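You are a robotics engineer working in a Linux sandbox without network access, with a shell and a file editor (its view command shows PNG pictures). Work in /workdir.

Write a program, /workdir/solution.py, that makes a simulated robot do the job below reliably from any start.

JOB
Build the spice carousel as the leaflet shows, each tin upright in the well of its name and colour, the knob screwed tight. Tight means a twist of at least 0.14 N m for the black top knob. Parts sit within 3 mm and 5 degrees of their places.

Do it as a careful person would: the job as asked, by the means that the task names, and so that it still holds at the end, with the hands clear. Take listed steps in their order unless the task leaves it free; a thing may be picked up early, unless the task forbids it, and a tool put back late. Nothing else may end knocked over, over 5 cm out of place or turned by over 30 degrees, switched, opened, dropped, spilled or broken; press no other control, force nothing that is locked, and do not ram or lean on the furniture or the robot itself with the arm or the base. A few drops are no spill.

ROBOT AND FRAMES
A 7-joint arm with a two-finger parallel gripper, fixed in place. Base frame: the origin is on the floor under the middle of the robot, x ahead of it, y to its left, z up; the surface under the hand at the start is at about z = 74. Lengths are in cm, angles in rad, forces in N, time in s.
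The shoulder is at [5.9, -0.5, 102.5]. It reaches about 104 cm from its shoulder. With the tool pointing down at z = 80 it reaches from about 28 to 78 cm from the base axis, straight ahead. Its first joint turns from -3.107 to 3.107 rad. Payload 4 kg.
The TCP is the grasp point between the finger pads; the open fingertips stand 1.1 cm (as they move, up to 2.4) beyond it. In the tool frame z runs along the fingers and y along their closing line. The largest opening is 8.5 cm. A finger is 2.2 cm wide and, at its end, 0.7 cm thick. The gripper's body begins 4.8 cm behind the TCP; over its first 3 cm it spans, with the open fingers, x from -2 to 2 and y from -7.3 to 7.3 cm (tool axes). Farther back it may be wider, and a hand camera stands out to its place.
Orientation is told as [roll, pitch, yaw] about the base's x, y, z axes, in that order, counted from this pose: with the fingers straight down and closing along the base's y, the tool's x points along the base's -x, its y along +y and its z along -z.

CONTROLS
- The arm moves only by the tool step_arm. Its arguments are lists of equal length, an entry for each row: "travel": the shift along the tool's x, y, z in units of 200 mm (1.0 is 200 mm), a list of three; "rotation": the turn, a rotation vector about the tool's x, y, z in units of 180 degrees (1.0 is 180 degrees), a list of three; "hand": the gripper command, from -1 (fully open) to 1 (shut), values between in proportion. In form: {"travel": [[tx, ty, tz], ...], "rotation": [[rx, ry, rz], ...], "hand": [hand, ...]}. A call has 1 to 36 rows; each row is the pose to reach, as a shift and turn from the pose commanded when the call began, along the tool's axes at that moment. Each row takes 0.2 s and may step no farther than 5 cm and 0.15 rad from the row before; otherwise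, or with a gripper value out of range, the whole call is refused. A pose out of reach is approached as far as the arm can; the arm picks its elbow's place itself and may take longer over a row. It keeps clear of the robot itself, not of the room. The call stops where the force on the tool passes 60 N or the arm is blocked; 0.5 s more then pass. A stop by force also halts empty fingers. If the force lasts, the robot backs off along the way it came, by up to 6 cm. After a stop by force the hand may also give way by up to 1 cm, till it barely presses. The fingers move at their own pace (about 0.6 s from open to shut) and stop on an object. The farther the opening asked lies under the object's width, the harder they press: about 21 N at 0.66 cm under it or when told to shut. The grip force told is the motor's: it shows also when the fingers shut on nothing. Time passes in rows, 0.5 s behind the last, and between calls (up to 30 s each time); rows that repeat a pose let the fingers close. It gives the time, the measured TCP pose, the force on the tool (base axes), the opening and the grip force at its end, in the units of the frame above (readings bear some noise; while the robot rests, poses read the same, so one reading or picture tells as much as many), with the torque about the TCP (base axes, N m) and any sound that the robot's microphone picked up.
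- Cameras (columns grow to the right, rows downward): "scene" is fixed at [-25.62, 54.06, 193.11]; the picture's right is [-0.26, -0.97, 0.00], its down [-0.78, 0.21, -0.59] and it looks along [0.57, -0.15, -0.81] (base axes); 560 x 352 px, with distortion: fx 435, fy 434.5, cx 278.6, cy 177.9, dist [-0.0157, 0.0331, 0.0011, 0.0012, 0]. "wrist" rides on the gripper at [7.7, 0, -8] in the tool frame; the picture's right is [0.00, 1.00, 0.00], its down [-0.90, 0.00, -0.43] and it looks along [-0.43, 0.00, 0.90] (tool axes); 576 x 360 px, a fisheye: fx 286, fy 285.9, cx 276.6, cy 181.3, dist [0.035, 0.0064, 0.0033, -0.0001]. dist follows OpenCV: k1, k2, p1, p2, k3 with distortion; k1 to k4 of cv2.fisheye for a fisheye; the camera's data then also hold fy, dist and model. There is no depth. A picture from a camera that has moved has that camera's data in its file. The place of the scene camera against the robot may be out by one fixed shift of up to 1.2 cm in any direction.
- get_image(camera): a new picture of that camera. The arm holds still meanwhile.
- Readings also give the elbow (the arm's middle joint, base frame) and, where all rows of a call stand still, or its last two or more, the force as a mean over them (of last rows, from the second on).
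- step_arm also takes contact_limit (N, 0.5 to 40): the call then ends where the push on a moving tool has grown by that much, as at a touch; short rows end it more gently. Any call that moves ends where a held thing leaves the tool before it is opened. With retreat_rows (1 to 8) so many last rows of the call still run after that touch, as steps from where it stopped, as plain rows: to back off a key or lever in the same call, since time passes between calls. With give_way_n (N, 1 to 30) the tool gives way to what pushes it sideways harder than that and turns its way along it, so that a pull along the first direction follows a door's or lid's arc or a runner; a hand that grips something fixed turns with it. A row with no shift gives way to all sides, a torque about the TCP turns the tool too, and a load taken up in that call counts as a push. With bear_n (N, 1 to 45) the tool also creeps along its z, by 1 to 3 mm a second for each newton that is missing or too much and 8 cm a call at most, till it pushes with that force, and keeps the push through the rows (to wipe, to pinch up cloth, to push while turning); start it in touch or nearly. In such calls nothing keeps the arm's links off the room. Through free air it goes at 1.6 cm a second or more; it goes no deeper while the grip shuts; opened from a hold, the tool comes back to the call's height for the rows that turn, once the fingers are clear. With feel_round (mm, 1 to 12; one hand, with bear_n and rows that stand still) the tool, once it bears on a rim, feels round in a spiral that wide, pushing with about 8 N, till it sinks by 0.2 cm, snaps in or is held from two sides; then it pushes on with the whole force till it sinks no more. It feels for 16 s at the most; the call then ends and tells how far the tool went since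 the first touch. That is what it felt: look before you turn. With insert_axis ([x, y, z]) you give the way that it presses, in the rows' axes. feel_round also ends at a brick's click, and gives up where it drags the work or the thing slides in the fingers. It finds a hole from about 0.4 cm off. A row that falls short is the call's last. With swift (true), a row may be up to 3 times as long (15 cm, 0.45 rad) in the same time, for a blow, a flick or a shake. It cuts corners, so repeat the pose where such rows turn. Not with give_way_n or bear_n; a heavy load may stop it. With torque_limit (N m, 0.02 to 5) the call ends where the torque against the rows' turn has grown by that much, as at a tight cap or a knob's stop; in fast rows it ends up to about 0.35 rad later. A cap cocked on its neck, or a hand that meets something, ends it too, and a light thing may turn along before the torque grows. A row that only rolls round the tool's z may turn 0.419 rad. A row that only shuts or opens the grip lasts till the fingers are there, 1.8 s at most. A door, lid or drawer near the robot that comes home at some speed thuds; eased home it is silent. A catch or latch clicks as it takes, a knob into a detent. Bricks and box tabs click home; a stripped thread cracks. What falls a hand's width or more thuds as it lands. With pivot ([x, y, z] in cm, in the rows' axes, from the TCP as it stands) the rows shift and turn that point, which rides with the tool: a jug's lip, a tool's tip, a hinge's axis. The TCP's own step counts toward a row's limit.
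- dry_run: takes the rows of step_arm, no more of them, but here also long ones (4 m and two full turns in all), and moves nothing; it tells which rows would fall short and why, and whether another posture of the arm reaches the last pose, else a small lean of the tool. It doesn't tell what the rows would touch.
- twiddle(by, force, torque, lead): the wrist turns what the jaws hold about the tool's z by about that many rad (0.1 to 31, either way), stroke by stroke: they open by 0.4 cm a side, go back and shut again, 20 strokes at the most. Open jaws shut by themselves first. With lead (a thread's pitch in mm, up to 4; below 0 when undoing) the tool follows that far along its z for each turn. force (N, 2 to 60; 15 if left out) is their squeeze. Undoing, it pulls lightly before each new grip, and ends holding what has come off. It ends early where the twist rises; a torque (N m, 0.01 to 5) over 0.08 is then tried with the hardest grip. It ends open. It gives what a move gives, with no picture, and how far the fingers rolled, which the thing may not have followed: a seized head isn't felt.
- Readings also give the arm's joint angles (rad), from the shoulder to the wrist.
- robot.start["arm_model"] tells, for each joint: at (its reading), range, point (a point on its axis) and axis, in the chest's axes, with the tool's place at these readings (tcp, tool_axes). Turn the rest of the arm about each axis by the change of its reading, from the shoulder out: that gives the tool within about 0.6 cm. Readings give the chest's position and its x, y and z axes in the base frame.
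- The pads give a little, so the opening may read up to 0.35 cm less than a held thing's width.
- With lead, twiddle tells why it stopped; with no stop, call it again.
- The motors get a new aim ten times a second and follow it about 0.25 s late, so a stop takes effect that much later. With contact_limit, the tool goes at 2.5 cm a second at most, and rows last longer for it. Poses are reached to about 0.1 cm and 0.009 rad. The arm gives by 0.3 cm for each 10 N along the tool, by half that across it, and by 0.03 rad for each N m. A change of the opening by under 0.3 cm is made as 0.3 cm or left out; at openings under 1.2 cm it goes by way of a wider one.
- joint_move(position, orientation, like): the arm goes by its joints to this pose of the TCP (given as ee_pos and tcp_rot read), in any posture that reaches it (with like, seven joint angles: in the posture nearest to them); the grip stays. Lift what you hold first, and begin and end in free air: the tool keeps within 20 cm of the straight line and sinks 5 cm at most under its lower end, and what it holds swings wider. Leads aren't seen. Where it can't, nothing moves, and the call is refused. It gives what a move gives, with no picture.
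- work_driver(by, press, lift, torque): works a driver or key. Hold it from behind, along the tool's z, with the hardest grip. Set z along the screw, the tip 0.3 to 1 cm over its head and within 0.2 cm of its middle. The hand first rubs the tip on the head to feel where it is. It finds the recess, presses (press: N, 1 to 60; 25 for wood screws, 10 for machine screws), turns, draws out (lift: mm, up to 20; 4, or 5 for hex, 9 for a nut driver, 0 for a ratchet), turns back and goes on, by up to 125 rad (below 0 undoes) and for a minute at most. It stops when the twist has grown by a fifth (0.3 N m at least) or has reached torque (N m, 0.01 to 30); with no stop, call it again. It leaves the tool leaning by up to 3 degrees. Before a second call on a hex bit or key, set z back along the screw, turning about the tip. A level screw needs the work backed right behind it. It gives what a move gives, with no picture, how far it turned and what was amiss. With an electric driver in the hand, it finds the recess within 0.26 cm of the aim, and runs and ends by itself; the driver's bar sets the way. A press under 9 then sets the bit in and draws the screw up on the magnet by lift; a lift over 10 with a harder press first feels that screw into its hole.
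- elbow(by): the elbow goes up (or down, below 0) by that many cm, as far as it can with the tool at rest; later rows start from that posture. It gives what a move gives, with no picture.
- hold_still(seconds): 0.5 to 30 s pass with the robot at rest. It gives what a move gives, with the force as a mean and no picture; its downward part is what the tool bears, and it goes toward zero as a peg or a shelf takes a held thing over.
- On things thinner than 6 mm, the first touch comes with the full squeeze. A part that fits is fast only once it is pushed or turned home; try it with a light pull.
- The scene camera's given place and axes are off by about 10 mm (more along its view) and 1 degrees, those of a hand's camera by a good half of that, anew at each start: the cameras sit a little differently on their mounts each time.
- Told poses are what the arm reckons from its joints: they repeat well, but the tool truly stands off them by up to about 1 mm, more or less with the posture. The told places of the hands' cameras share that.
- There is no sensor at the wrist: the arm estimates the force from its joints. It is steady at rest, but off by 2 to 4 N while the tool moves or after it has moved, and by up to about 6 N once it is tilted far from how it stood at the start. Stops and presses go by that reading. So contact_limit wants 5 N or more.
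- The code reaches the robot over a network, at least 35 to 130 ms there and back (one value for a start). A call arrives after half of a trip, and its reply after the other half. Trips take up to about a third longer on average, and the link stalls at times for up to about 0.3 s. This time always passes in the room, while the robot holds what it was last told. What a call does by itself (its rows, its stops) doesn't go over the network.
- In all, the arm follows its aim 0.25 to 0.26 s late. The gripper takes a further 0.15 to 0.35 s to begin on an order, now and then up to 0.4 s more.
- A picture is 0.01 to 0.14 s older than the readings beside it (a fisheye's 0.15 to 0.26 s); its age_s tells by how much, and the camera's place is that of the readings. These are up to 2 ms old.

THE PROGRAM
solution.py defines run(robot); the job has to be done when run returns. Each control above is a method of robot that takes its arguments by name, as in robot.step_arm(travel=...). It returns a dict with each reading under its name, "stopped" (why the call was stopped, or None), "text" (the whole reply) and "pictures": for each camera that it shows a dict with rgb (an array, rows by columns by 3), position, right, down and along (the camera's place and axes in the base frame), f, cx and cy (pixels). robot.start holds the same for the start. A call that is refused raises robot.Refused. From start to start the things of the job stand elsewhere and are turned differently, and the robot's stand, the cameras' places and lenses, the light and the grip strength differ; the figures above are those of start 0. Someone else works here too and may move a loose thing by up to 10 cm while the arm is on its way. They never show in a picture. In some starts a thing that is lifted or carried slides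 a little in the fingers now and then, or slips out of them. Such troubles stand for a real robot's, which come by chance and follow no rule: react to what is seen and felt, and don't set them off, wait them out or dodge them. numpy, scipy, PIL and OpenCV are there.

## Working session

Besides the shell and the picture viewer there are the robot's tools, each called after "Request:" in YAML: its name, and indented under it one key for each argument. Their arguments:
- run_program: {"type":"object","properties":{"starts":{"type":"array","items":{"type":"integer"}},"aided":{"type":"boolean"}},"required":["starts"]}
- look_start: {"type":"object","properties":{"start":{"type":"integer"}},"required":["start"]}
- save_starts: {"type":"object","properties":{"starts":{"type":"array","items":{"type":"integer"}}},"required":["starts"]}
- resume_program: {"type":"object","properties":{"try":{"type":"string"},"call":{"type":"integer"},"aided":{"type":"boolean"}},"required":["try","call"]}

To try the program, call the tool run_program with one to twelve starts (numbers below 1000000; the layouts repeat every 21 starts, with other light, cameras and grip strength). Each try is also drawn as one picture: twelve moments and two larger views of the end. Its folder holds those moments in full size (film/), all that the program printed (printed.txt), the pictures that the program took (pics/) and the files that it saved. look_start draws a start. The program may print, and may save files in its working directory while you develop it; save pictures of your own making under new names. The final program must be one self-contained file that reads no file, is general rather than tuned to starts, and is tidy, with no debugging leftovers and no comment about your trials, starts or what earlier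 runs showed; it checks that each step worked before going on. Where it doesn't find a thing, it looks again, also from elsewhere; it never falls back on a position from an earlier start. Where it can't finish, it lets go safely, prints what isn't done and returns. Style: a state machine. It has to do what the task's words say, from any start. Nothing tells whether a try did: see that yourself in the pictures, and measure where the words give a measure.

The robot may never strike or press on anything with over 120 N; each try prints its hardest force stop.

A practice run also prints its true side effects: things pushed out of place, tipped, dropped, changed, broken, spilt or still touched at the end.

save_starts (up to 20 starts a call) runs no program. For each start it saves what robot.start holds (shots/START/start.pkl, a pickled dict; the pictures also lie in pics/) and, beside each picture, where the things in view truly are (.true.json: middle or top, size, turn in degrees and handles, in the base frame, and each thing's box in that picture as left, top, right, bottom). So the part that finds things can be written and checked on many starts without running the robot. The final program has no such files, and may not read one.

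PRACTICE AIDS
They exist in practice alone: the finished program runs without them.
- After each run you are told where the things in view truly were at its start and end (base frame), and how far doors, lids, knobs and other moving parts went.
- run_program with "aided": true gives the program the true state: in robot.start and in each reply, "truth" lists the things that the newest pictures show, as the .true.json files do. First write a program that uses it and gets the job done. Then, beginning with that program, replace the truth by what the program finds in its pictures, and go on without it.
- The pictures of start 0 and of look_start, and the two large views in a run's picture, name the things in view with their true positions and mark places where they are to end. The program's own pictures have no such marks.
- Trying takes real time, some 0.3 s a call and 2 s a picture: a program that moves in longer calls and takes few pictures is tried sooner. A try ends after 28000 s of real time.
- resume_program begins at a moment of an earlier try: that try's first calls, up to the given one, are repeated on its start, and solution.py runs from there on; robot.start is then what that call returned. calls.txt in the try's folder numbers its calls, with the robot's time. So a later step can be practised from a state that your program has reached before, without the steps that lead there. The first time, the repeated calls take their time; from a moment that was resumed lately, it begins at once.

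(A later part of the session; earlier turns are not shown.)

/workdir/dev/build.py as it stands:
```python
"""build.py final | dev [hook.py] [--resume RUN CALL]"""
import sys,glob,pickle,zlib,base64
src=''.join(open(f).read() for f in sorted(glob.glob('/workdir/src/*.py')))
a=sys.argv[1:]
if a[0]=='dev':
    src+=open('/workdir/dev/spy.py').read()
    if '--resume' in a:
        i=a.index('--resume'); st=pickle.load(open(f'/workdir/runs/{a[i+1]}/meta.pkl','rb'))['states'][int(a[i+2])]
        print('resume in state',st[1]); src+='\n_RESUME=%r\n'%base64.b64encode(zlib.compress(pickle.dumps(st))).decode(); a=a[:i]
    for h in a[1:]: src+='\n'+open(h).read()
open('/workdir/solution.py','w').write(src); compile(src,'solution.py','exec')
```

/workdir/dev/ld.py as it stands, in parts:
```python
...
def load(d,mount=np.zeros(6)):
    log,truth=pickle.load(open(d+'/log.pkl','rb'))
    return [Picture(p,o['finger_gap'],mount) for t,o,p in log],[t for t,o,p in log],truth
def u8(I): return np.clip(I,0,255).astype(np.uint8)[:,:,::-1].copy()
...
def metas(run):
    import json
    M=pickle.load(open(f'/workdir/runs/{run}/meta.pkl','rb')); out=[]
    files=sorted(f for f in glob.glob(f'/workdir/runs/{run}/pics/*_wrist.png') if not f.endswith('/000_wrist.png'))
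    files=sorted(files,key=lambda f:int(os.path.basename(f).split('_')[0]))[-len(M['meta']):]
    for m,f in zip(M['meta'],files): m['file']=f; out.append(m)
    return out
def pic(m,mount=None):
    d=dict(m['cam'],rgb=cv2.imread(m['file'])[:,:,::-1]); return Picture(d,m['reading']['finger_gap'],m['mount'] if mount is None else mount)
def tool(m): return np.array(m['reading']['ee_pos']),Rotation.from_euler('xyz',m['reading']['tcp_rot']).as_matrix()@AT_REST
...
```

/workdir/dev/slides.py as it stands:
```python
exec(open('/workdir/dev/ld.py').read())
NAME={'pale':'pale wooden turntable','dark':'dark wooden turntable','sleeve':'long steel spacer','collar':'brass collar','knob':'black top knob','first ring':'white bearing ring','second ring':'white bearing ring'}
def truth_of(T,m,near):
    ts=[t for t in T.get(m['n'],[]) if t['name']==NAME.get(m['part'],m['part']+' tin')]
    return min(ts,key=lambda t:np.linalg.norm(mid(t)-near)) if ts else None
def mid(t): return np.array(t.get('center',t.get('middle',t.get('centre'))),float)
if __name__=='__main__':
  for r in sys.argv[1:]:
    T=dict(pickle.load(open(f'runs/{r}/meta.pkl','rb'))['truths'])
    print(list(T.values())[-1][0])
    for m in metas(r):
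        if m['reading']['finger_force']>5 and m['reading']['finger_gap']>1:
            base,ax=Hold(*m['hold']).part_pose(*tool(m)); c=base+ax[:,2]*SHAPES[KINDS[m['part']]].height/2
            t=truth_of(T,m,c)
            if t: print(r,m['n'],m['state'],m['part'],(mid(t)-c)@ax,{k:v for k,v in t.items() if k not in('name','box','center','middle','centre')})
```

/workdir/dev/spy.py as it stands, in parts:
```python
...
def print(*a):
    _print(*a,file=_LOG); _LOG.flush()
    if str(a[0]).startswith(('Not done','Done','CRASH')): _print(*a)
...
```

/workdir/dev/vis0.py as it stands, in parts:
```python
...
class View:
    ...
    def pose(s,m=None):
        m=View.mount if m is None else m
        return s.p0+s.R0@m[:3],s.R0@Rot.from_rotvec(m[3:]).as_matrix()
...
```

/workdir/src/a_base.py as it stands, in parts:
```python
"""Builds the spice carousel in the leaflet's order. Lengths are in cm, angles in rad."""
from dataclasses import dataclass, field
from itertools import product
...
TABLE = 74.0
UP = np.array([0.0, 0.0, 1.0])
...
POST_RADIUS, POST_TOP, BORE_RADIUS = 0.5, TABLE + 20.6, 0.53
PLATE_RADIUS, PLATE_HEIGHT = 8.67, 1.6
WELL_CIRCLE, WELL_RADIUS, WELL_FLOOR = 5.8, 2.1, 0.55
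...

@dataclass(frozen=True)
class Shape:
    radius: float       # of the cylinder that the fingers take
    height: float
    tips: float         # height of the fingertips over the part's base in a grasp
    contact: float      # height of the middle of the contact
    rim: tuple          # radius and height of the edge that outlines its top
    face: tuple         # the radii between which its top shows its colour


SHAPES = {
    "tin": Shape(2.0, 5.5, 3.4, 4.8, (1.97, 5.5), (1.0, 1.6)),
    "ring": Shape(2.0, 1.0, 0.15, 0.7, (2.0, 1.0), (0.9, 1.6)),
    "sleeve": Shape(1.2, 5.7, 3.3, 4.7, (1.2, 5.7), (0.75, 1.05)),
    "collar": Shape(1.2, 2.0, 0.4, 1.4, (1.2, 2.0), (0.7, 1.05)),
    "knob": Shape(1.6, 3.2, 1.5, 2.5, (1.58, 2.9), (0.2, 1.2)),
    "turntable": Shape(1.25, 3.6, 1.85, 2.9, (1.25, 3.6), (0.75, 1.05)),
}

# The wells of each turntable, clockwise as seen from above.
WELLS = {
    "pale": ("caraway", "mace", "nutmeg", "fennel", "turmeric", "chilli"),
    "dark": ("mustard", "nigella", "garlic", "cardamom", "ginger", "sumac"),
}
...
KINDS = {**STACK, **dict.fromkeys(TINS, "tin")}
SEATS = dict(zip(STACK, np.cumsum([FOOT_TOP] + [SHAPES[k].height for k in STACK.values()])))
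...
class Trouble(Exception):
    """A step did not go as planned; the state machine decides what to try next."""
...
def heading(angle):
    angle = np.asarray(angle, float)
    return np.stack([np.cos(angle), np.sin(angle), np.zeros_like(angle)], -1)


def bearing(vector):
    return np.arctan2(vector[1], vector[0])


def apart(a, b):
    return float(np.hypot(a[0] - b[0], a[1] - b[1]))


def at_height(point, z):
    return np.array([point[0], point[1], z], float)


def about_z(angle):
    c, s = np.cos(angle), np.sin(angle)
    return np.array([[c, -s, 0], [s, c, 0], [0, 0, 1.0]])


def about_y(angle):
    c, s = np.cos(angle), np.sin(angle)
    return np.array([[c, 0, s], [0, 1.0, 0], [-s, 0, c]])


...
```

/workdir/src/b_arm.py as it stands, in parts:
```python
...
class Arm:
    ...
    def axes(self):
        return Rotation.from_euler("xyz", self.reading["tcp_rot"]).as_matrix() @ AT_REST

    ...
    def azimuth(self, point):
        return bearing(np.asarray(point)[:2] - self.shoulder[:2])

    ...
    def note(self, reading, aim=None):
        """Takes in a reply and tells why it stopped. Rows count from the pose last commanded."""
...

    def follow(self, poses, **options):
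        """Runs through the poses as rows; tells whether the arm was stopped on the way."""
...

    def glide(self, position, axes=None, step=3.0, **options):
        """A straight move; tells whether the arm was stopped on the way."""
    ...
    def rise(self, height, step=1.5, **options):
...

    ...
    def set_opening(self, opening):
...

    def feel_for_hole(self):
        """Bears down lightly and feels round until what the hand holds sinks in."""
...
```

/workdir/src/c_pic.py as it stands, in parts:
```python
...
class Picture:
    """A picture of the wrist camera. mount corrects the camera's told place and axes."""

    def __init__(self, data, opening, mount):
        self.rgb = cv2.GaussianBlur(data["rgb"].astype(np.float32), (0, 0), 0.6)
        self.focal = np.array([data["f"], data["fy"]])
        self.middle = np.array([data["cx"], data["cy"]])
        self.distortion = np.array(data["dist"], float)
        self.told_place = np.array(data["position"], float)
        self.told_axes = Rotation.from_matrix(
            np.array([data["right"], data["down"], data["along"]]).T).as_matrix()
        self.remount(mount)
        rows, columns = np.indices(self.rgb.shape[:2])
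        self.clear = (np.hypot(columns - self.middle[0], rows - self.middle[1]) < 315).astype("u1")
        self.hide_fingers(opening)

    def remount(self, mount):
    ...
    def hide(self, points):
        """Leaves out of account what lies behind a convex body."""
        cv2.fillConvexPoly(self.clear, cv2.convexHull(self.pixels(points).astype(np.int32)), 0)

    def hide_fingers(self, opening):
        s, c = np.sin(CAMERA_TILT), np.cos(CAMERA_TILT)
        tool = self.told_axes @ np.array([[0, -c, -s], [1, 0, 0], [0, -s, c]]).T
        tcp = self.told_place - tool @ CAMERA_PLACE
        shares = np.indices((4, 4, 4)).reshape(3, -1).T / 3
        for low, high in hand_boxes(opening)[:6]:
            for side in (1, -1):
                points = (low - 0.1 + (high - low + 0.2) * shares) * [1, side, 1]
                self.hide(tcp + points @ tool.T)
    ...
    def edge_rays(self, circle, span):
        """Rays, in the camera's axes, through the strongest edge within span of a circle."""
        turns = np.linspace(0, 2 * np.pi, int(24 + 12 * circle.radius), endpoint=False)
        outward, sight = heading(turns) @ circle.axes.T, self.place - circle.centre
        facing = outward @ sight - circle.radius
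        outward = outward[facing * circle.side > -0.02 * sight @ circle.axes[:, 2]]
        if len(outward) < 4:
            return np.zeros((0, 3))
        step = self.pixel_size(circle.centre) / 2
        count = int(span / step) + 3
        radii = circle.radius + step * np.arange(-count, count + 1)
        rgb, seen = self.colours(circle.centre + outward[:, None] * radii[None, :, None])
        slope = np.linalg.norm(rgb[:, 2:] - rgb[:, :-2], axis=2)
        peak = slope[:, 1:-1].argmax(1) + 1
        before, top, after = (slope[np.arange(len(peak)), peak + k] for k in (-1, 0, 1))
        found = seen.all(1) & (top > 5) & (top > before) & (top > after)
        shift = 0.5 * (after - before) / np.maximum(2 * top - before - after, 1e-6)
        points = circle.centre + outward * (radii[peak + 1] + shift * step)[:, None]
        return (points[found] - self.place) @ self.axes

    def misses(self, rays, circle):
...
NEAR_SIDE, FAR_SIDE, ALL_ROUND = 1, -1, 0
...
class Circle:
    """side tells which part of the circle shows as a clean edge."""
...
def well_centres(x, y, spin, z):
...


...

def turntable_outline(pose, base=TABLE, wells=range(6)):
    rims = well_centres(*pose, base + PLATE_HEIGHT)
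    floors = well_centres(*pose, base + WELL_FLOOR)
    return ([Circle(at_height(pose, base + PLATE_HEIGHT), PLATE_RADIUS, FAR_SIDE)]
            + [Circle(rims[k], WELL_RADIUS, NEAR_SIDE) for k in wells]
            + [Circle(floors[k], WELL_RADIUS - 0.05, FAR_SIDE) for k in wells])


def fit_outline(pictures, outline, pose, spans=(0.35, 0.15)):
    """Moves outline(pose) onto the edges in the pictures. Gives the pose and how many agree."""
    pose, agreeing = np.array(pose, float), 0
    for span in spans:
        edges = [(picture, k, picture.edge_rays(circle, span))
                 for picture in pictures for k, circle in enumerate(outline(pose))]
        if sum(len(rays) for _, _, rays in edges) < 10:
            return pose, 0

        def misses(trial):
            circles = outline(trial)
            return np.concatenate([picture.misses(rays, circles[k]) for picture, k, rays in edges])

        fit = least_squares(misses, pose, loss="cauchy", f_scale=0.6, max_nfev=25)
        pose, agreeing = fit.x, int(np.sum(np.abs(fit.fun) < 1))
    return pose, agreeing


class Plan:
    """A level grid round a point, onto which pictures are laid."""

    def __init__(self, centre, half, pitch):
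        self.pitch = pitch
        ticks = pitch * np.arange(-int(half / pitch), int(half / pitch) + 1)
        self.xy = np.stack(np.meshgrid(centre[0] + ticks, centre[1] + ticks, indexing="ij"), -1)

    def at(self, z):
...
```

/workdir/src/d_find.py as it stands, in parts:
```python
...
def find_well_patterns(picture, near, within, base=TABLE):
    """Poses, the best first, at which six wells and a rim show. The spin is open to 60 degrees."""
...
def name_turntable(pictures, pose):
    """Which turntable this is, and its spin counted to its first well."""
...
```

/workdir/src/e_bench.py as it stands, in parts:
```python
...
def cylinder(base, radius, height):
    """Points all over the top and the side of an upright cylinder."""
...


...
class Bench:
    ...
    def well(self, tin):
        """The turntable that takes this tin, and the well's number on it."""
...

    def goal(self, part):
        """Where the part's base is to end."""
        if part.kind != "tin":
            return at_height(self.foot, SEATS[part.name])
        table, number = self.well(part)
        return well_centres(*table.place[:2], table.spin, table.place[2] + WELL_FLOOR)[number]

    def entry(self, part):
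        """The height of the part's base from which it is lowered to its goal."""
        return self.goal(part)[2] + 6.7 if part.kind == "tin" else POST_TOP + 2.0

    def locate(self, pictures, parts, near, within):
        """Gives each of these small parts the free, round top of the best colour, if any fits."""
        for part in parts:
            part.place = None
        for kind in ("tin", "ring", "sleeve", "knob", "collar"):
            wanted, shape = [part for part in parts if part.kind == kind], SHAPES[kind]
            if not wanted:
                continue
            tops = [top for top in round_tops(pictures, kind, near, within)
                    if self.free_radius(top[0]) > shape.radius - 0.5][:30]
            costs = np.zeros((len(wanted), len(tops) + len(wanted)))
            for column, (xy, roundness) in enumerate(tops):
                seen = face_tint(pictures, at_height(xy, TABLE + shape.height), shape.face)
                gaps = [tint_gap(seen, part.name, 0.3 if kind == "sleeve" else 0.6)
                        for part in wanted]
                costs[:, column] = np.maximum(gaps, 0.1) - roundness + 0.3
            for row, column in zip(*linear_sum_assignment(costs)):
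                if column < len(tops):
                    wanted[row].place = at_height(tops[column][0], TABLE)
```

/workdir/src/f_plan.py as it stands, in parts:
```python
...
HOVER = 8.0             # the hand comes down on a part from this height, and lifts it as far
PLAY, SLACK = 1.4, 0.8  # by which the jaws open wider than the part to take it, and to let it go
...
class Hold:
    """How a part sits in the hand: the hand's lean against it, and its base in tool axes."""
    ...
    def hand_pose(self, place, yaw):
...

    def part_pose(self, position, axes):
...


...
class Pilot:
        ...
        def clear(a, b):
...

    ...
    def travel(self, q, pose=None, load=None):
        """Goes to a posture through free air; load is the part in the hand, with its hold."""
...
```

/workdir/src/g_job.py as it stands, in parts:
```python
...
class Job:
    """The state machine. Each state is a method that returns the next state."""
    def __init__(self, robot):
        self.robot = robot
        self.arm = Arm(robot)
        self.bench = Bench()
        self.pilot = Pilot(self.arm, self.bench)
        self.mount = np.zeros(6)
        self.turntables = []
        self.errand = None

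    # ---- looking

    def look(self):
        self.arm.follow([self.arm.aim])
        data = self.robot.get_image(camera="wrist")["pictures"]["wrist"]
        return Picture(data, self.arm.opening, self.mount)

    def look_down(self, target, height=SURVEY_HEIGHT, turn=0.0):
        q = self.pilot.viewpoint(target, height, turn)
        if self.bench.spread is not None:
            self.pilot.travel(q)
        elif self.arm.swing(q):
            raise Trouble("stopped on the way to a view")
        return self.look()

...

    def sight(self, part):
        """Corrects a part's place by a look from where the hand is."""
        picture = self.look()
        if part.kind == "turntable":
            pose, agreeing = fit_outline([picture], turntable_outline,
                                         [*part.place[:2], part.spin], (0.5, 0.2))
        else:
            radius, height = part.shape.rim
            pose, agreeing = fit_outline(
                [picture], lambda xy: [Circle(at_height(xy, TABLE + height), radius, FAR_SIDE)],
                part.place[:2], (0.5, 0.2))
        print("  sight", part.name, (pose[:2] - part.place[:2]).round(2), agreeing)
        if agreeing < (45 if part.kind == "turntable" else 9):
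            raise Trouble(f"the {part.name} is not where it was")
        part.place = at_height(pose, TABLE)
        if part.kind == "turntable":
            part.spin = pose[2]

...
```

```bash
cd /workdir && python3 - <<'E'
p='src/a_base.py'; s=open(p).read()
a=s.index("@dataclass(frozen=True)\nclass Shape"); b=s.index("# The wells of each turntable")
s=s[:a]+'''@dataclass(frozen=True)
class Shape:
    radius: float       # of the cylinder that the fingers take
    height: float
    tips: float         # height of the fingertips over the part's base in a grasp
    contact: float      # height of the middle of the contact
    rim: tuple          # radius and height of the edge that outlines its top
    heel: tuple         # the same for the edge that outlines that cylinder's lower end
    face: tuple         # the radii between which its top shows its colour
    bored: bool = True


SHAPES = {
    "tin": Shape(2.0, 5.5, 3.4, 4.8, (1.97, 5.42), (1.96, 0.08), (1.0, 1.6), bored=False),
    "ring": Shape(2.0, 1.0, 0.15, 0.7, (1.99, 0.98), (1.99, 0.02), (0.9, 1.6)),
    "sleeve": Shape(1.2, 5.7, 3.3, 4.7, (1.2, 5.68), (1.2, 0.02), (0.75, 1.05)),
    "collar": Shape(1.2, 2.0, 0.4, 1.4, (1.2, 1.98), (1.2, 0.02), (0.7, 1.05)),
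    "knob": Shape(1.6, 3.2, 1.5, 2.5, (1.58, 2.9), (1.58, 1.8), (0.2, 1.2), bored=False),
    "turntable": Shape(1.25, 3.6, 1.85, 2.9, (1.25, 3.6), (1.25, 1.6), (0.75, 1.05)),
}

'''+s[b:]
open(p,'w').write(s)

p='src/c_pic.py'; s=open(p).read()
s=s.replace('''    def __init__(self, data, opening, mount):''','''    def __init__(self, data, mount):''')
s=s.replace("        self.hide_fingers(opening)\n","")
s=s.replace('''.astype(np.int32)), 0)
''','''.astype(np.int32)), 0)

    def without(self, *bodies):
        """A copy that leaves these convex bodies out of account as well."""
        other = copy(self)
        other.clear = self.clear.copy()
        for points in bodies:
            other.hide(points)
        return other
''')
s=s.replace('''        """Rays, in the camera's axes, through the strongest edge within span of a circle."""''','''        """Rays, in the camera's axes, through the strongest edge within span of a circle.
        Also gives the number of places at which an edge was due."""''')
s=s.replace("            return np.zeros((0, 3))\n","            return np.zeros((0, 3)), 0\n")
s=s.replace("        return (points[found] - self.place) @ self.axes\n","        return (points[found] - self.place) @ self.axes, int(seen.all(1).sum())\n")
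a=s.index("def turntable_outline"); b=s.index("class Plan:")
s=s[:a]+'''def part_outline(kind, base, axes=np.eye(3)):
    """The edges of a part. A turntable's first well lies along the first of the axes."""
    def circle(radius, height, side, offset=np.zeros(3)):
        return Circle(base + axes @ (offset + height * UP), radius, side, axes)

    shape = SHAPES[kind]
    if kind == "turntable":
        wells = well_centres(0, 0, 0, 0)
        return ([circle(PLATE_RADIUS, PLATE_HEIGHT, FAR_SIDE)]
                + [circle(WELL_RADIUS, PLATE_HEIGHT, NEAR_SIDE, well) for well in wells]
                + [circle(WELL_RADIUS - 0.05, WELL_FLOOR, FAR_SIDE, well) for well in wells])
    return ([circle(*shape.rim, FAR_SIDE), circle(*shape.heel, NEAR_SIDE)]
            + [circle(BORE_RADIUS, shape.height, ALL_ROUND)] * shape.bored)


def turntable_outline(pose, base=TABLE):
    return part_outline("turntable", at_height(pose, base), about_z(pose[2]))


@dataclass
class Fit:
    pose: np.ndarray
    agreeing: int       # edges found on the outline
    due: int            # edges that should have shown

    @property
    def share(self):
        return self.agreeing / max(self.due, 15)


def fit_outline(pictures, outline, start, spans=(0.35, 0.15), firmness=1.0):
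    """Moves outline(pose) onto the edges in the pictures; firmness holds it to the start."""
    fit = Fit(np.array(start, float), 0, 0)
    for span in spans:
        edges = [(picture, k, *picture.edge_rays(circle, span))
                 for picture in pictures for k, circle in enumerate(outline(fit.pose))]
        due = sum(edge[3] for edge in edges)
        if sum(len(edge[2]) for edge in edges) < 8:
            return Fit(np.array(start, float), 0, due)

        def misses(trial):
            circles = outline(trial)
            return np.concatenate([(trial - start) * firmness] + [
                picture.misses(rays, circles[k]) for picture, k, rays, _ in edges if len(rays)])

        best = least_squares(misses, fit.pose, loss="cauchy", f_scale=0.6, max_nfev=25)
        fit = Fit(best.x, int(np.sum(np.abs(best.fun[len(start):]) < 1)), due)
    return fit


def best_fit(pictures, outline, starts, **options):
    """The best fit from several starts; the first of them is given a slight lead."""
    fits = [fit_outline(pictures, outline, np.array(start, float), **options) for start in starts]
    return max(fits, key=lambda fit: fit.share + 0.06 * (fit is fits[0]))


'''+s[b:]
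open(p,'w').write(s)
p='src/a_base.py'; s=open(p).read()
s=s.replace("from dataclasses import","from copy import copy\nfrom dataclasses import")
open(p,'w').write(s)
p='src/d_find.py'; s=open(p).read()
s=s.replace("edges = [(picture, k, picture.edge_rays(circle, span))","edges = [(picture, k, picture.edge_rays(circle, span)[0])")
open(p,'w').write(s)
p='dev/ld.py'; s=open(p).read()
s=s.replace("return [Picture(p,o['finger_gap'],mount) for","return [masked(Picture(p,mount),o['finger_gap']) for")
s=s.replace("def pic(m,mount=None):","def masked(p,g): p.hide_fingers(g); return p\ndef pic(m,mount=None,mask=True):")
s=s.replace("return Picture(d,m['reading']['finger_gap'],m['mount'] if mount is None else mount)","p=Picture(d,m['mount'] if mount is None else mount); return masked(p,m['reading']['finger_gap']) if mask else p")
open(p,'w').write(s)
E
cat > /tmp/t.py <<'E'
exec(open('/workdir/dev/slides.py').read().split("if __name__")[0])
def fit_hold(picture,kind,base,axes,spin):
    shape=SHAPES[kind]
    def outline(v):
        turned=axes@about_y(v[3])
        return part_outline(kind,base+axes@(v[:3]+shape.contact*UP)-shape.contact*turned[:,2],turned@about_z(spin))
    return best_fit([picture],outline,[[0,0,-d,0] for d in (0,.4,.8,1.2)],spans=(.3,.12),firmness=np.array([3,6,1,40]))
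for r in ('016_start0','016_start3','013_start9','013_start1'):
    T=dict(pickle.load(open(f'runs/{r}/meta.pkl','rb'))['truths']); yaw0={}
    for m in metas(r):
        k=KINDS.get(m['part'])
        if m['reading']['finger_force']>5 and m['reading']['finger_gap']>1:
            p=pic(m,mask=k=='turntable')
            base,ax=Hold(*m['hold']).part_pose(*tool(m)); c=base+ax[:,2]*SHAPES[k].height/2
            yaw0.setdefault(m['part'],bearing(ax[:,0]))
            t=truth_of(T,m,c); d=(mid(t)-c)@ax if t else np.zeros(3)
            spin=m['parts'][m['part']][1]-yaw0[m['part']]
            t0=time.time(); f=fit_hold(p,k,base,ax,spin); t1=time.time()-t0
            g=fit_hold(p,k,base+.7*ax[:,2],ax,spin)
            if m['state']!='grasp': print(r[4:],m['n'],m['part'][:6],round(np.degrees(m['hold'][0])),d if abs(d).max()<1 else '',f.pose,f.agreeing,f.due,'|',g.pose+[0,0,.7,0],g.agreeing,'%.2f'%t1)
E
python3 /tmp/t.py
```

```text
start0 61 first  55  [ 0.02 -0.06 -0.17  0.01] 59 80 | [ 0.04 -0.05 -0.19  0.02] 57 0.04
start0 65 first  55  [ 0.   -0.02 -0.17 -0.12] 53 87 | [-0.   -0.02 -0.17 -0.11] 54 0.04
start0 91 pale 50 [-0.19 -0.05 -0.03] [-0.11 -0.07  0.08  0.  ] 112 222 | [-0.11 -0.07  0.08  0.  ] 116 0.11
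start0 95 pale 50 [-0.14 -0.11 -0.02] [-0.14 -0.09  0.1  -0.01] 97 221 | [-0.14 -0.09  0.09 -0.01] 98 0.12
start0 122 carawa 0 [-0.03 -0.02 -0.06] [-0.25 -0.05 -0.09 -0.04] 37 48 | [-0.24 -0.05 -0.09 -0.03] 37 0.04
start0 149 mace 0 [-0.06  0.09 -0.08] [-0.23 -0.06 -0.1  -0.04] 35 49 | [-0.23 -0.07 -0.09 -0.04] 36 0.04
start0 178 nutmeg 0 [-0.04 -0.01 -0.  ] [-0.17 -0.05 -0.06 -0.03] 36 47 | [-0.14 -0.06 -0.04 -0.02] 34 0.05
start0 204 fennel 0 [ 0.06  0.09 -0.09] [-0.35  0.01 -0.23 -0.06] 34 47 | [-0.32  0.01 -0.22 -0.05] 31 0.04
start0 232 turmer 0 [ 0.05  0.1  -0.02] [-0.09 -0.03 -0.06 -0.02] 35 47 | [-0.08 -0.02 -0.07 -0.01] 37 0.05
start0 259 chilli 40 [-0.02  0.03 -0.01] [-0.02 -0.08 -0.   -0.  ] 38 47 | [-0.02 -0.08 -0.   -0.  ] 38 0.03
start0 283 chilli 0 [0.06 0.01 0.02] [-0.24 -0.03 -0.15 -0.04] 44 48 | [-0.2  -0.05 -0.12 -0.04] 42 0.04
start0 339 sleeve 30 [0. 0. 0.] [-0.07 -0.05 -0.22 -0.01] 42 72 | [-0.07 -0.05 -0.23 -0.02] 44 0.04
start0 343 sleeve 30 [0. 0. 0.] [ 0.02 -0.08 -0.23 -0.  ] 41 72 | [ 0.03 -0.08 -0.21 -0.  ] 38 0.04
start0 368 second 30 [ 0.01  0.05 -0.01] [ 0.   -0.08  0.14  0.01] 56 87 | [ 0.   -0.08  0.15  0.  ] 56 0.04
start0 372 second 30 [-0.02 -0.03 -0.02] [-0.01 -0.1   0.08  0.01] 47 87 | [-0.01 -0.1   0.11  0.01] 45 0.05
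start0 398 dark 0 [-0.04 -0.   -0.7 ] [-0.04 -0.04 -0.57  0.02] 130 306 | [-0.06 -0.04 -0.57  0.01] 129 0.15
start0 402 dark 0 [-0.13  0.06 -0.64] [-0.06 -0.03 -0.47  0.02] 126 305 | [-0.05 -0.02 -0.48  0.02] 135 0.13
start3 63 first  55  [ 0.08 -0.08 -0.48 -0.35] 60 77 | [ 0.09 -0.08 -0.49 -0.34] 59 0.04
start3 67 first  55  [ 0.02 -0.04 -0.15  0.01] 46 81 | [ 0.02 -0.05 -0.1   0.  ] 45 0.05
start3 92 pale 50 [-0.01  0.02 -0.  ] [ 0.02 -0.1   0.01 -0.  ] 145 236 | [ 0.03 -0.1   0.01 -0.  ] 148 0.11
start3 96 pale 50 [ 0.01 -0.03 -0.02] [ 0.06 -0.1   0.05  0.  ] 135 236 | [ 0.06 -0.1   0.05  0.  ] 138 0.11
start3 122 carawa 0 [-0.08 -0.04 -0.  ] [-0.13 -0.06 -0.13 -0.01] 42 48 | [-0.16 -0.07 -0.15 -0.01] 43 0.04
start3 149 mace 0 [ 0.   -0.06  0.03] [-0.14 -0.08 -0.08 -0.01] 37 48 | [-0.4  -0.08 -0.22 -0.06] 40 0.04
start3 178 nutmeg 0 [ 0.01  0.06 -0.  ] [-0.31 -0.04 -0.27 -0.06] 34 48 | [-0.3  -0.04 -0.28 -0.05] 36 0.05
start3 205 fennel 0 [-0.15 -0.02 -0.04] [-0.19 -0.06 -0.11 -0.  ] 42 49 | [-0.45 -0.05 -0.26 -0.05] 41 0.05
start3 209 fennel 0 [-0.14 -0.03 -0.05] [-0.38 -0.04 -0.13 -0.1 ] 31 49 | [-0.34 -0.05 -0.12 -0.09] 29 0.05
start3 236 turmer 0 [ 0.04 -0.04 -0.03] [-0.44 -0.09 -0.29 -0.07] 45 49 | [-0.43 -0.09 -0.29 -0.07] 45 0.04
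start3 265 chilli 0 [-0.12  0.01 -0.02] [-0.57 -0.05 -0.29 -0.07] 39 48 | [-0.53 -0.04 -0.27 -0.07] 38 0.04
start3 293 sleeve 35 [0. 0. 0.] [ 0.03 -0.05  0.11 -0.02] 55 78 | [ 0.03 -0.05  0.12 -0.02] 55 0.03
start3 297 sleeve 35 [0. 0. 0.] [ 0.04 -0.    0.75 -0.01] 36 75 | [ 0.01 -0.08  0.32 -0.02] 40 0.07
start3 321 second 30 [0.   0.   0.03] [ 0.07 -0.05 -0.11  0.02] 63 86 | [ 0.07 -0.05 -0.05  0.01] 57 0.04
start3 325 second 30 [0.   0.03 0.01] [ 0.07 -0.06 -0.4   0.02] 53 86 | [ 0.07 -0.06  0.03  0.01] 44 0.03
start3 350 dark 0 [ 0.01 -0.05 -0.03] [-0.06 -0.09  0.01 -0.  ] 118 308 | [-0.06 -0.09  0.01 -0.  ] 118 0.18
start3 354 dark 0 [-0.03 -0.05 -0.02] [-0.04 -0.06  0.02  0.01] 115 304 | [-0.04 -0.06  0.01  0.01] 120 0.16
start3 378 mustar 0 [-0.16  0.   -0.03] [-0.59 -0.05 -0.27 -0.08] 37 47 | [-0.57 -0.05 -0.26 -0.08] 37 0.04
start3 382 mustar 0 [-0.22 -0.06 -0.02] [-0.65 -0.07 -0.29 -0.07] 39 47 | [-0.63 -0.08 -0.28 -0.06] 39 0.05
start9 65 first  55 [-0.01  0.06  0.04] [ 0.09 -0.06 -0.22 -0.46] 56 77 | [ 0.1  -0.06 -0.24 -0.44] 57 0.05
start9 71 first  55 [ 0.04 -0.06  0.03] [ 0.16 -0.04 -0.35 -0.11] 66 88 | [ 0.16 -0.04 -0.35 -0.11] 64 0.04
start9 74 first  55 [ 0.01 -0.02  0.04] [ 0.08 -0.06 -0.31 -0.05] 56 77 | [ 0.11 -0.05 -0.41 -0.11] 65 0.04
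start9 77 first  55 [ 0.04 -0.02 -0.01] [ 0.11 -0.08 -0.24 -0.11] 57 81 | [ 0.11 -0.08 -0.24 -0.11] 56 0.04
start9 109 pale 50 [-0.07 -0.   -0.09] [-0.03 -0.01  0.01 -0.01] 158 229 | [-0.03 -0.01  0.02 -0.01] 157 0.12
start9 112 pale 50 [-0.12 -0.01 -0.09] [-0.02 -0.03  0.02 -0.  ] 160 227 | [-0.02 -0.03  0.02 -0.  ] 161 0.11
start9 115 pale 50 [-0.09  0.04 -0.07] [-0.01 -0.02  0.   -0.  ] 160 227 | [-0.01 -0.02  0.   -0.  ] 162 0.10
start9 118 pale 50 [-0.11 -0.   -0.07] [-0.03  0.   -0.03 -0.  ] 137 229 | [-0.03  0.   -0.03 -0.  ] 140 0.12
start9 146 carawa 0 [-0.18  0.04 -0.17] [-0.44 -0.03 -0.41 -0.05] 46 49 | [-0.45 -0.03 -0.41 -0.05] 45 0.05
start9 153 carawa 0 [-0.22  0.09 -0.17] [-0.53 -0.02 -0.46 -0.07] 42 49 | [-0.5  -0.02 -0.44 -0.06] 44 0.04
start9 185 mace 0 [-0.05 -0.02 -0.02] [-0.56 -0.04 -0.27 -0.09] 46 48 | [-0.57 -0.04 -0.28 -0.09] 46 0.04
start9 191 mace 0 [-0.03  0.03 -0.04] [-0.54 -0.02 -0.28 -0.08] 46 48 | [-0.55 -0.02 -0.29 -0.08] 46 0.04
start9 222 nutmeg 0 [-0.09  0.04  0.03] [-0.14 -0.05 -0.04 -0.  ] 39 48 | [-0.13 -0.05 -0.03 -0.  ] 39 0.04
start9 229 nutmeg 0 [ 0.05  0.02 -0.  ] [-0.12 -0.04 -0.05 -0.01] 38 48 | [-0.12 -0.04 -0.04 -0.01] 38 0.04
start9 258 fennel 30 [-0.08  0.06 -0.06] [-0.   -0.04  0.02 -0.  ] 36 57 | [-0.01 -0.04  0.01 -0.  ] 37 0.03
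start9 262 fennel 30 [-0.07  0.   -0.05] [-0.01 -0.05  0.04 -0.  ] 38 57 | [-0.01 -0.05  0.04 -0.  ] 39 0.03
start1 65 first  55 [ 0.12 -0.02  0.11] [ 0.21 -0.04 -0.28 -0.15] 58 77 | [ 0.21 -0.04 -0.3  -0.17] 59 0.05
start1 69 first  55 [ 0.03 -0.06  0.12] [ 0.16 -0.04 -0.11 -0.  ] 54 79 | [ 0.16 -0.04 -0.13 -0.  ] 53 0.05
start1 96 pale 50 [-0.11  0.04 -0.03] [-0.01 -0.09  0.03  0.01] 116 218 | [-0.02 -0.09  0.04  0.01] 117 0.11
start1 99 pale 50 [-0.06  0.08 -0.05] [-0.02 -0.1   0.03  0.01] 118 218 | [-0.03 -0.1   0.03  0.  ] 122 0.11
start1 102 pale 50 [-0.06  0.05 -0.05] [-0.01 -0.09  0.06  0.01] 113 219 | [-0.   -0.09  0.06  0.01] 115 0.10
start1 105 pale 50 [-0.08  0.   -0.03] [-0.02 -0.08 -0.07 -0.01] 96 221 | [-0.02 -0.08 -0.07 -0.01] 97 0.12
start1 135 carawa 0 [-0.1  -0.01 -0.05] [-0.65 -0.05 -0.37 -0.07] 42 47 | [-0.65 -0.05 -0.37 -0.07] 42 0.04
start1 139 carawa 0 [-0.09  0.04 -0.06] [-0.62 -0.04 -0.37 -0.08] 38 47 | [-0.57 -0.04 -0.33 -0.07] 39 0.04
start1 166 mace 0 [-0.01  0.03  0.01] [-0.47 -0.   -0.27 -0.07] 45 48 | [-0.47 -0.   -0.26 -0.07] 46 0.03
start1 173 mace 0 [-0.09 -0.09  0.09] [-0.52 -0.06 -0.25 -0.08] 45 47 | [-0.53 -0.05 -0.25 -0.08] 46 0.04
start1 206 nutmeg 0 [-0.02 -0.01  0.02] [-0.55 -0.05 -0.22 -0.08] 38 48 | [-0.48 -0.04 -0.18 -0.07] 41 0.04
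start1 210 nutmeg 0 [-0.   -0.04  0.02] [-0.56 -0.06 -0.24 -0.08] 40 48 | [-0.57 -0.06 -0.25 -0.09] 40 0.04
start1 235 fennel 20 [-0.09  0.11  0.08] [-0.2  -0.09 -0.19  0.01] 36 51 | [-0.17 -0.1  -0.14  0.02] 36 0.06
start1 242 fennel 20 [-0.04  0.05  0.11] [-0.15 -0.1  -0.11 -0.02] 44 50 | [-0.06 -0.09  0.03 -0.01] 42 0.04
```

```bash
cd /workdir && python3 - <<'E'
p='src/e_bench.py'; s=open(p).read()
s=s.replace('return self.goal(part)[2] + 6.7 if part.kind == "tin" else POST_TOP + 2.0','return self.goal(part)[2] + 7.2 if part.kind == "tin" else POST_TOP + 2.0')
s=s.replace('''    def locate(self''','''    def top_tier(self):
        """The uppermost turntable on the post, if any, and the tins that stand in it."""
        table = next((self.parts[name] for name in ("dark", "pale") if self.parts[name].fitted), None)
        return table, [self.parts[name] for name in (WELLS[table.name] if table else ())
                       if self.parts[name].fitted]

    def fit_carousel(self, picture):
        """Fits the place of the post, and the spin of the top tier, to a picture."""
        table, tins = self.top_tier()
        if table is None:
            return fit_outline([picture], foot_outline, [*self.foot[:2], 0.0])
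        starts = [[*self.foot[:2], table.spin + turn] for turn in (0, 0.1, -0.1)]
        if len(tins) < 6:
            picture = picture.without(*(cylinder(tin.place, 2.2, 5.6) for tin in tins))
            return best_fit([picture], lambda pose: turntable_outline(pose, table.place[2]), starts)
        return best_fit([picture], lambda pose: [
            part_outline("tin", base)[0] for base in well_centres(*pose, tins[0].place[2])], starts)

    def move_carousel(self, xy, spin):
        self.foot = at_height(xy, TABLE)
        table, _ = self.top_tier()
        if table:
            table.spin = spin
        for part in self.parts.values():
            if part.fitted:
                part.place = self.goal(part)

    def locate(self''')
s=s.replace("return well_centres(*table.place[:2], table.spin, table.place[2] + WELL_FLOOR)[number]","return well_centres(*self.foot[:2], table.spin, SEATS[table.name] + WELL_FLOOR)[number]")
open(p,'w').write(s)

p='src/g_job.py'; s=open(p).read()
a=s.index("    def look(self)"); b=s.index("    def look_down")
s=s[:a]+'''    def look(self, between_fingers=False):
        """A picture from where the hand is. The fingers are left out, except round a small part."""
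        self.arm.follow([self.arm.aim])
        picture = Picture(self.robot.get_image(camera="wrist")["pictures"]["wrist"], self.mount)
        if not between_fingers:
            picture.hide_fingers(self.arm.opening)
        return picture

'''+s[b:]
s=s.replace("        self.errand = None\n","        self.errand = None\n        self.goal = None\n",1)
a=s.index("    def sight(self, part)")
s=s[:a]+'''    def sight(self, part, slack):
        """Corrects a part's place by a look from where the hand is."""
        picture = self.look(between_fingers=part.kind != "turntable")
        start = np.array([*part.place[:2], part.spin])
        fit = best_fit([picture], lambda pose: part_outline(
            part.kind, at_height(pose, part.place[2]), about_z(pose[2])),
            [start, *(start + slack * heading(np.arange(4) * np.pi / 2))])
        print("  sight", part.name, (fit.pose - start).round(2), fit.agreeing, fit.due)
        if fit.share < 0.3:
            raise Trouble(f"the {part.name} is not where it was")
        part.place, part.spin = at_height(fit.pose, part.place[2]), fit.pose[2]

    def search(self):
        bench, part = self.bench, self.errand.part
        near = part.place
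        self.arm.rise(HOVER)
        pictures = [self.look_down(near + 7 * heading(self.arm.azimuth(near) + turn), 32)
                    for turn in (1.0, -1.0, np.pi)]
        if part.kind == "turntable":
            pose = find_well_patterns(pictures[-1], near, 14)[0][0]
            pose = fit_outline(pictures, turntable_outline, pose).pose
            part.place, part.spin = at_height(pose, TABLE), name_turntable(pictures, pose)[1]
        else:
            bench.locate(pictures, [part], near, 14)
        print("  search", part.name, part.place)
        return self.choose if part.place is not None else None

    def reach(self):
        """Brings the open fingers to just above the height of the tins, over the part."""
        part, hold, way = self.errand.part, self.errand.hold, self.errand.take
        self.arm.set_opening(2 * part.shape.radius + PLAY)
        self.pilot.travel(way.above, hold.hand_pose(part.place + HOVER * UP, way.yaw))
        self.arm.glide(*hold.hand_pose(part.place + (6.7 - part.shape.tips) * UP, way.yaw), step=1.5)
        self.sight(part, 0.4)
        return self.grasp

    def grasp(self):
        arm, part, hold, way = self.arm, self.errand.part, self.errand.hold, self.errand.take
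        position, axes = hold.hand_pose(part.place, way.yaw)
        arm.glide(at_height(position, arm.aim[0][2]), axes)
        if arm.glide(position, axes, step=1.0, contact_limit=7):
            raise Trouble("the hand met something on the way down")
        self.sight(part, 0.2)
        position, axes = hold.hand_pose(part.place, way.yaw)
        if apart(position, arm.position) > 0.15:
            arm.glide(position, axes)
        hold.base = (part.place - arm.position) @ arm.axes * [1, 0, 1]
        arm.set_opening(0)
        if abs(arm.opening - 2 * part.shape.radius + 0.1) > 0.35:
            raise Trouble("the grip missed")
        if arm.rise(HOVER):
            raise Trouble("stopped in lifting " + arm.reading["stopped"])
        return self.carry

    def check_hold(self, picture):
        """Measures how far the part has slid down in the fingers, and allows for it."""
        part, hold = self.errand.part, self.errand.hold
        base, axes = hold.part_pose(self.arm.position, self.arm.axes)
        turned = axes @ about_z(part.spin - self.errand.take.yaw)
        fit = best_fit([picture], lambda shift: part_outline(
            part.kind, base + axes[:, 1:] @ shift, turned),
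            [[0, -slide] for slide in (0, 0.4, 0.8, 1.2, 1.6)], spans=(0.25, 0.12))
        print("  hold", part.name, fit.pose.round(2), fit.agreeing, fit.due)
        if fit.share < 0.3:
            raise Trouble(f"the {part.name} sits askew in the fingers")
        if fit.pose[1] < -0.25:
            hold.base = hold.base + fit.pose[1] * axes[:, 2] @ self.arm.axes

    def carry(self):
        arm, bench, errand = self.arm, self.bench, self.errand
        part, hold, way = errand.part, errand.hold, errand.leave
        fitting = errand.stopover is None
        self.goal = bench.goal(part) if fitting else errand.stopover
        entry = bench.entry(part) if fitting else self.goal[2] + HOVER
        self.pilot.travel(way.above, hold.hand_pose(at_height(self.goal, entry), way.yaw),
                          (part, hold))
        picture = self.look(between_fingers=part.kind != "turntable")
        if arm.opening < part.shape.radius:
            raise Trouble("left the tool")
        self.check_hold(picture)
        if not fitting:
            return self.set_down
        picture.hide_fingers(arm.opening)
        picture.hide(cylinder(hold.part_pose(arm.position, arm.axes)[0], part.width + 0.15,
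                              part.shape.height + 0.1))
        fit = bench.fit_carousel(picture)
        table, _ = bench.top_tier()
        print("  carousel", (fit.pose - [*bench.foot[:2], table.spin if table else 0]).round(3),
              fit.agreeing, fit.due)
        if fit.due > 40:
            if fit.share < 0.25:
                raise Trouble("the carousel is not where it was")
            mean = 0.7 * bench.foot[:2] + 0.3 * fit.pose[:2]
            bench.move_carousel(fit.pose, fit.pose[2])
            self.goal = bench.goal(part)
            bench.move_carousel(mean, fit.pose[2])
        arm.glide(*hold.hand_pose(at_height(self.goal, entry - 0.5), way.yaw))
        return {"tin": self.seat_tin, "knob": self.screw_knob}.get(part.kind, self.thread)

    def height_over_goal(self):
        return self.errand.hold.part_pose(self.arm.position, self.arm.axes)[0][2] - self.goal[2]

    def lower(self, to, step, limit):
        """Lowers the part to a height over its goal; tells whether it met something."""
        stopped = self.arm.rise(to - self.height_over_goal(), step, contact_limit=limit)
        if self.arm.opening < self.errand.part.shape.radius:
            raise Trouble("left the tool")
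        return stopped

    def let_go(self, rise):
        part = self.errand.part
        part.place = self.goal
        part.spin += self.errand.leave.yaw - self.errand.take.yaw
        self.arm.set_opening(2 * part.shape.radius + SLACK)
        self.arm.rise(rise)

    def set_down(self):
        self.lower(-0.3, 1.0, 6)
        print("  set", self.height_over_goal())
        self.let_go(HOVER)
        return self.choose

    def thread(self):
        part = self.errand.part
        over_tip = POST_TOP - self.goal[2]
        if self.lower(over_tip - 1.8, 0.3, 6):
            self.arm.feel_for_hole()
            print("  felt", self.arm.position, self.height_over_goal())
        if self.height_over_goal() > 0.3:
            self.lower(-0.3, 0.6, 10)
        print("  seated", part.name, round(self.height_over_goal(), 2))
        if self.height_over_goal() > 1.0:
            raise Trouble("it did not go down the post")
        self.let_go(over_tip + 2)
        return self.confirm

    def seat_tin(self):
        self.lower(2.0, 1.0, 7)
        self.lower(-0.3, 0.3, 6)
        print("  seated", round(self.height_over_goal(), 2))
        if self.height_over_goal() > 0.45:
            self.arm.feel_for_hole()
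            print("  felt", round(self.height_over_goal(), 2))
        if self.height_over_goal() > 0.45:
            raise Trouble("the tin did not go into its well")
        self.let_go(7.2)
        return self.confirm

    def screw_knob(self):
        arm = self.arm
        self.lower(0.0, 0.3, 6)
        print("  knob at", round(self.height_over_goal(), 2))
        self.look()
        for _ in range(3):
            arm.note(self.robot.twiddle(by=25, force=20, torque=0.2, lead=1.25))
            self.look()
            print("  knob at", round(self.height_over_goal(), 2))
            if arm.reading["stopped"]:
                break
        self.let_go(5)
        return self.confirm

    def confirm(self):
        part = self.errand.part
        picture = self.look(between_fingers=part.kind != "turntable")
        start = np.array([*part.place[:2], part.spin])
        fit = best_fit([picture], lambda pose: part_outline(
            part.kind, at_height(pose, part.place[2]), about_z(pose[2])), [start])
        print("  confirm", part.name, (fit.pose - start).round(2), fit.agreeing, fit.due)
        part.spin, part.fitted = fit.pose[2], True
        return self.choose

    def run(self, state=None):
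        state = state or self.find_foot
        troubles = 0
        while state:
            try:
                state = self.step(state)
            except Trouble as trouble:
                print("trouble:", trouble)
                troubles += 1
                slipped = "left the tool" in str(trouble)
                if slipped:
                    self.arm.set_opening(8)
                    self.look()
                    self.errand.part.place = at_height(self.arm.position, TABLE)
                state = self.search if troubles < 5 and (slipped or state in (self.reach, self.grasp)) else None

    def step(self, state):
        return state()


def run(robot):
    Job(robot).run()
'''
open(p,'w').write(s)
E
python3 dev/build.py dev
```

```text
(no output)
```

Request:
run_program:
  starts: [3,4]
  aided: true

```text
start 3: the program ran to its end; ended at 842 s after 501 calls; force stops 0; side effects: spice knob is still touched; picture: runs/017_start3/film.png
truly, at the start (base frame, cm): carousel foot middle [43.3, 19.8, 84.3], turned -40.0 degrees; chilli tin middle [70.8, -14.9, 76.7], turned 134.0 degrees; turmeric tin middle [5.0, 53.5, 76.7], turned -123.0 degrees; fennel tin middle [67.4, -9.2, 76.7], turned -180.0 degrees; nutmeg tin middle [17.1, 39.0, 76.7], turned -145.0 degrees; mace tin middle [21.6, 57.3, 76.7], turned -118.0 degrees; caraway tin middle [55.8, 7.5, 76.7], turned -32.0 degrees; pale wooden turntable middle [35.6, 44.9, 75.8], turned -43.0 degrees; white bearing ring middle [45.3, 60.0, 74.5], turned 113.0 degrees; sumac tin middle [16.1, 30.4, 76.7], turned -38.0 degrees; ginger tin middle [57.3, -0.3, 76.7], turned -129.0 degrees; cardamom tin middle [31.3, 31.0, 76.7], turned 38.0 degrees; garlic tin middle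 [82.4, 11.2, 76.7], turned -65.0 degrees; nigella tin middle [54.7, -9.7, 76.7], turned -35.0 degrees; mustard tin middle [15.8, 50.0, 76.7], turned -15.0 degrees; dark wooden turntable middle [67.7, 17.2, 75.8], turned -45.0 degrees
truly, at the end (base frame, cm): carousel foot middle [43.3, 19.4, 84.3], turned -42.0 degrees; turmeric tin middle [38.7, 15.8, 80.8], turned 151.0 degrees; fennel tin middle [44.2, 13.6, 80.8], turned -88.0 degrees; nutmeg tin middle [48.7, 17.4, 80.9], turned 85.0 degrees; pale wooden turntable middle [43.3, 19.4, 79.3], turned -111.0 degrees; sumac tin middle [39.2, 15.4, 91.2], turned -129.0 degrees; ginger tin middle [44.9, 13.7, 91.2], turned -61.0 degrees; cardamom tin middle [48.9, 17.9, 91.2], turned -100.0 degrees; garlic tin middle [47.5, 23.5, 91.3], turned -49.0 degrees; nigella tin middle [41.9, 25.0, 91.3], turned 44.0 degrees; mustard tin middle [37.8, 21.0, 91.2], turned -68.0 degrees; dark wooden turntable middle [43.4, 19.4, 89.7], turned -45.0 degrees; brass collar middle [43.3, 19.4, 92.5], turned -117.0 degrees; black top knob middle [43.2, 19.2, 98.2], turned -6.0 degrees; carousel leaflet middle [76.1, 42.9, 87.3], turned -50.0 degrees
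Done in 743 s, 496 calls, fitted 18

start 4: the program ran to its end; ended at 969 s after 506 calls; force stops 0; side effects: none; picture: runs/017_start4/film.png
truly, at the start (base frame, cm): carousel foot middle [58.2, 33.3, 84.3], turned 48.0 degrees; chilli tin middle [85.8, -9.0, 76.7], turned -18.0 degrees; turmeric tin middle [27.7, 55.8, 76.7], turned -92.0 degrees; fennel tin middle [76.8, -8.0, 76.7], turned -151.0 degrees; nutmeg tin middle [20.9, 59.7, 76.7], turned -159.0 degrees; mace tin middle [19.7, 40.6, 76.7], turned -164.0 degrees; caraway tin middle [74.6, -16.0, 76.7], turned -94.0 degrees; pale wooden turntable middle [43.8, 48.1, 75.8], turned -45.0 degrees; white bearing ring middle [44.4, 28.3, 74.5], turned 92.0 degrees; sumac tin middle [30.3, 37.1, 76.7], turned -115.0 degrees; ginger tin middle [71.1, -2.3, 76.7], turned -142.0 degrees; cardamom tin middle [22.5, 47.5, 76.7], turned -154.0 degrees; garlic tin middle [62.9, -7.5, 76.7], turned 66.0 degrees; nigella tin middle [81.0, 8.1, 76.7], turned -39.0 degrees; mustard tin middle [9.9, 58.2, 76.7], turned 164.0 degrees; dark wooden turntable middle [72.1, 19.8, 75.8], turned -45.0 degrees
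truly, at the end (base frame, cm): carousel foot middle [58.2, 33.3, 84.3], turned 48.0 degrees; turmeric tin middle [55.0, 28.4, 80.8], turned -138.0 degrees; fennel tin middle [60.8, 27.9, 80.8], turned -79.0 degrees; nutmeg tin middle [64.1, 32.7, 80.8], turned -115.0 degrees; pale wooden turntable middle [58.3, 33.2, 79.3], turned -95.0 degrees; sumac tin middle [55.2, 28.4, 91.2], turned 174.0 degrees; ginger tin middle [61.1, 28.1, 91.2], turned -60.0 degrees; cardamom tin middle [64.0, 33.0, 91.2], turned 98.0 degrees; garlic tin middle [61.4, 38.1, 91.2], turned 95.0 degrees; nigella tin middle [55.6, 38.3, 91.2], turned 32.0 degrees; mustard tin middle [52.6, 33.5, 91.2], turned 114.0 degrees; dark wooden turntable middle [58.3, 33.3, 89.7], turned -33.0 degrees; brass collar middle [58.3, 33.3, 92.5], turned -100.0 degrees; black top knob middle [58.2, 33.3, 95.3], turned 66.0 degrees; carousel leaflet middle [79.6, 51.8, 87.3], turned -42.0 degrees
Done in 958 s, 505 calls, fitted 19
```

```bash
cd /workdir; for s in 3 4; do echo "--- $s"; grep -E "trouble|felt|search|REFUSED|heard|left the|Done" runs/017_start$s/log.txt | cut -c1-220;  sed -n "/== carry.*knob', 0, '')/,\$p" runs/017_start$s/log.txt | cut -c1-480; done
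```

```text
--- 3
  felt -0.45
trouble: no free path
== search after #179 ('turmeric', 0, '') 329s
   #180 REFUSED joint_move it found no way there; nothing moved
   #181 REFUSED joint_move it found no way there; nothing moved
   #182 REFUSED joint_move it found no way there; nothing moved
   #183 REFUSED joint_move it found no way there; nothing moved
   #184 REFUSED joint_move it found no way there; nothing moved
  search turmeric [ 5.03 53.48 74.  ]
  felt 0.02
trouble: the knob sits askew in the fingers
Done in 743 s, 496 calls, fitted 18
== carry after #492 ('knob', 0, '') 739s
   #493 joint_move  t839 [ 43.52   1.32 100.9 ] F [ 2.4  1.3 -0.5] gap 3.32 
   #494 joint_move  t841 [ 43.35  19.35 100.46] F [1.4 1.  0. ] gap 3.32 
   #496 picture
  hold knob [-0.03  0.01] 12 42
trouble: the knob sits askew in the fingers
Done in 743 s, 496 calls, fitted 18
--- 4
   #76 REFUSED joint_move it found no way there; nothing moved
  felt [57.55 33.12 92.39] 5.291405681430106
  felt [57.84 33.04 89.63] 0.11316704137107081
   #282 joint_move  t478 [70.04 19.05 99.73] F [-1.   0.4  1.4] gap 0.0 heard: thud | stopped: the held thing left the tool; the commanded pose is now the measured one
trouble: stopped on the way: the held thing left the tool; the commanded pose is now the measured one
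== search after #285 ('dark', 0, '') 462s
  search dark [70.36 18.87 74.  ]
  felt [58.19 33.33 92.21] 0.14021579909541515
Done in 958 s, 505 calls, fitted 19
== carry after #484 ('knob', 0, '') 721s
   #485 joint_move  t764 [57.41  3.81 98.02] F [ 2.3  2.1 -0.4] gap 3.41 
   #486 joint_move  t767 [ 58.26  33.16 100.44] F [ 2.8 -0.1  0. ] gap 3.41 
   #488 picture
  hold knob [ 0.01 -0.02] 19 43
  carousel [-0.08 -0.1  -0.  ] 79 117
== screw_knob after #489 ('knob', 0, '') 726s
   #490 step_arm {'contact_limit': 6} t771 [58.19 33.27 98.43] F [3.2 4.2 1.7] gap 3.35 stopped in row 8: TOUCH
  knob at 1.13
   #492 picture
   #493 twiddle {'by': 25, 'force': 20, 'torque': 0.2, 'lead': 1.25} t835 [58.21 33.26 98.12] F [ 2.2  0.  -0.6] gap 4.91 mean force: [2.16, 0.03, -0.54] | fingers rolled: 15.533 | strokes: 6
   #495 picture
  knob at 0.83
   #496 twiddle {'by': 25, 'force': 20, 'torque': 0.2, 'lead': 1.25} t898 [58.23 33.33 97.91] F [ 0.3  1.2 -0.4] gap 5.01 mean force: [0.25, 1.11, -0.48] | fingers rolled: 12.566 | strokes: 5
   #498 picture
  knob at 0.62
   #499 twiddle {'by': 25, 'force': 20, 'torque': 0.2, 'lead': 1.25} t963 [58.21 33.31 97.73] F [ 2.3  1.3 -0.3] gap 5.01 mean force: [2.23, 1.3, -0.25] | fingers rolled: 9.442 | strokes: 6 | stopped: the twist at the wrist rose to the torque asked for
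   #501 picture
  knob at 0.44
== confirm after #503 ('knob', 0, '') 957s
   #505 picture
  confirm knob [-0.12  0.21  0.  ] 22 43
== choose after #505  958s
Done in 958 s, 505 calls, fitted 19
```

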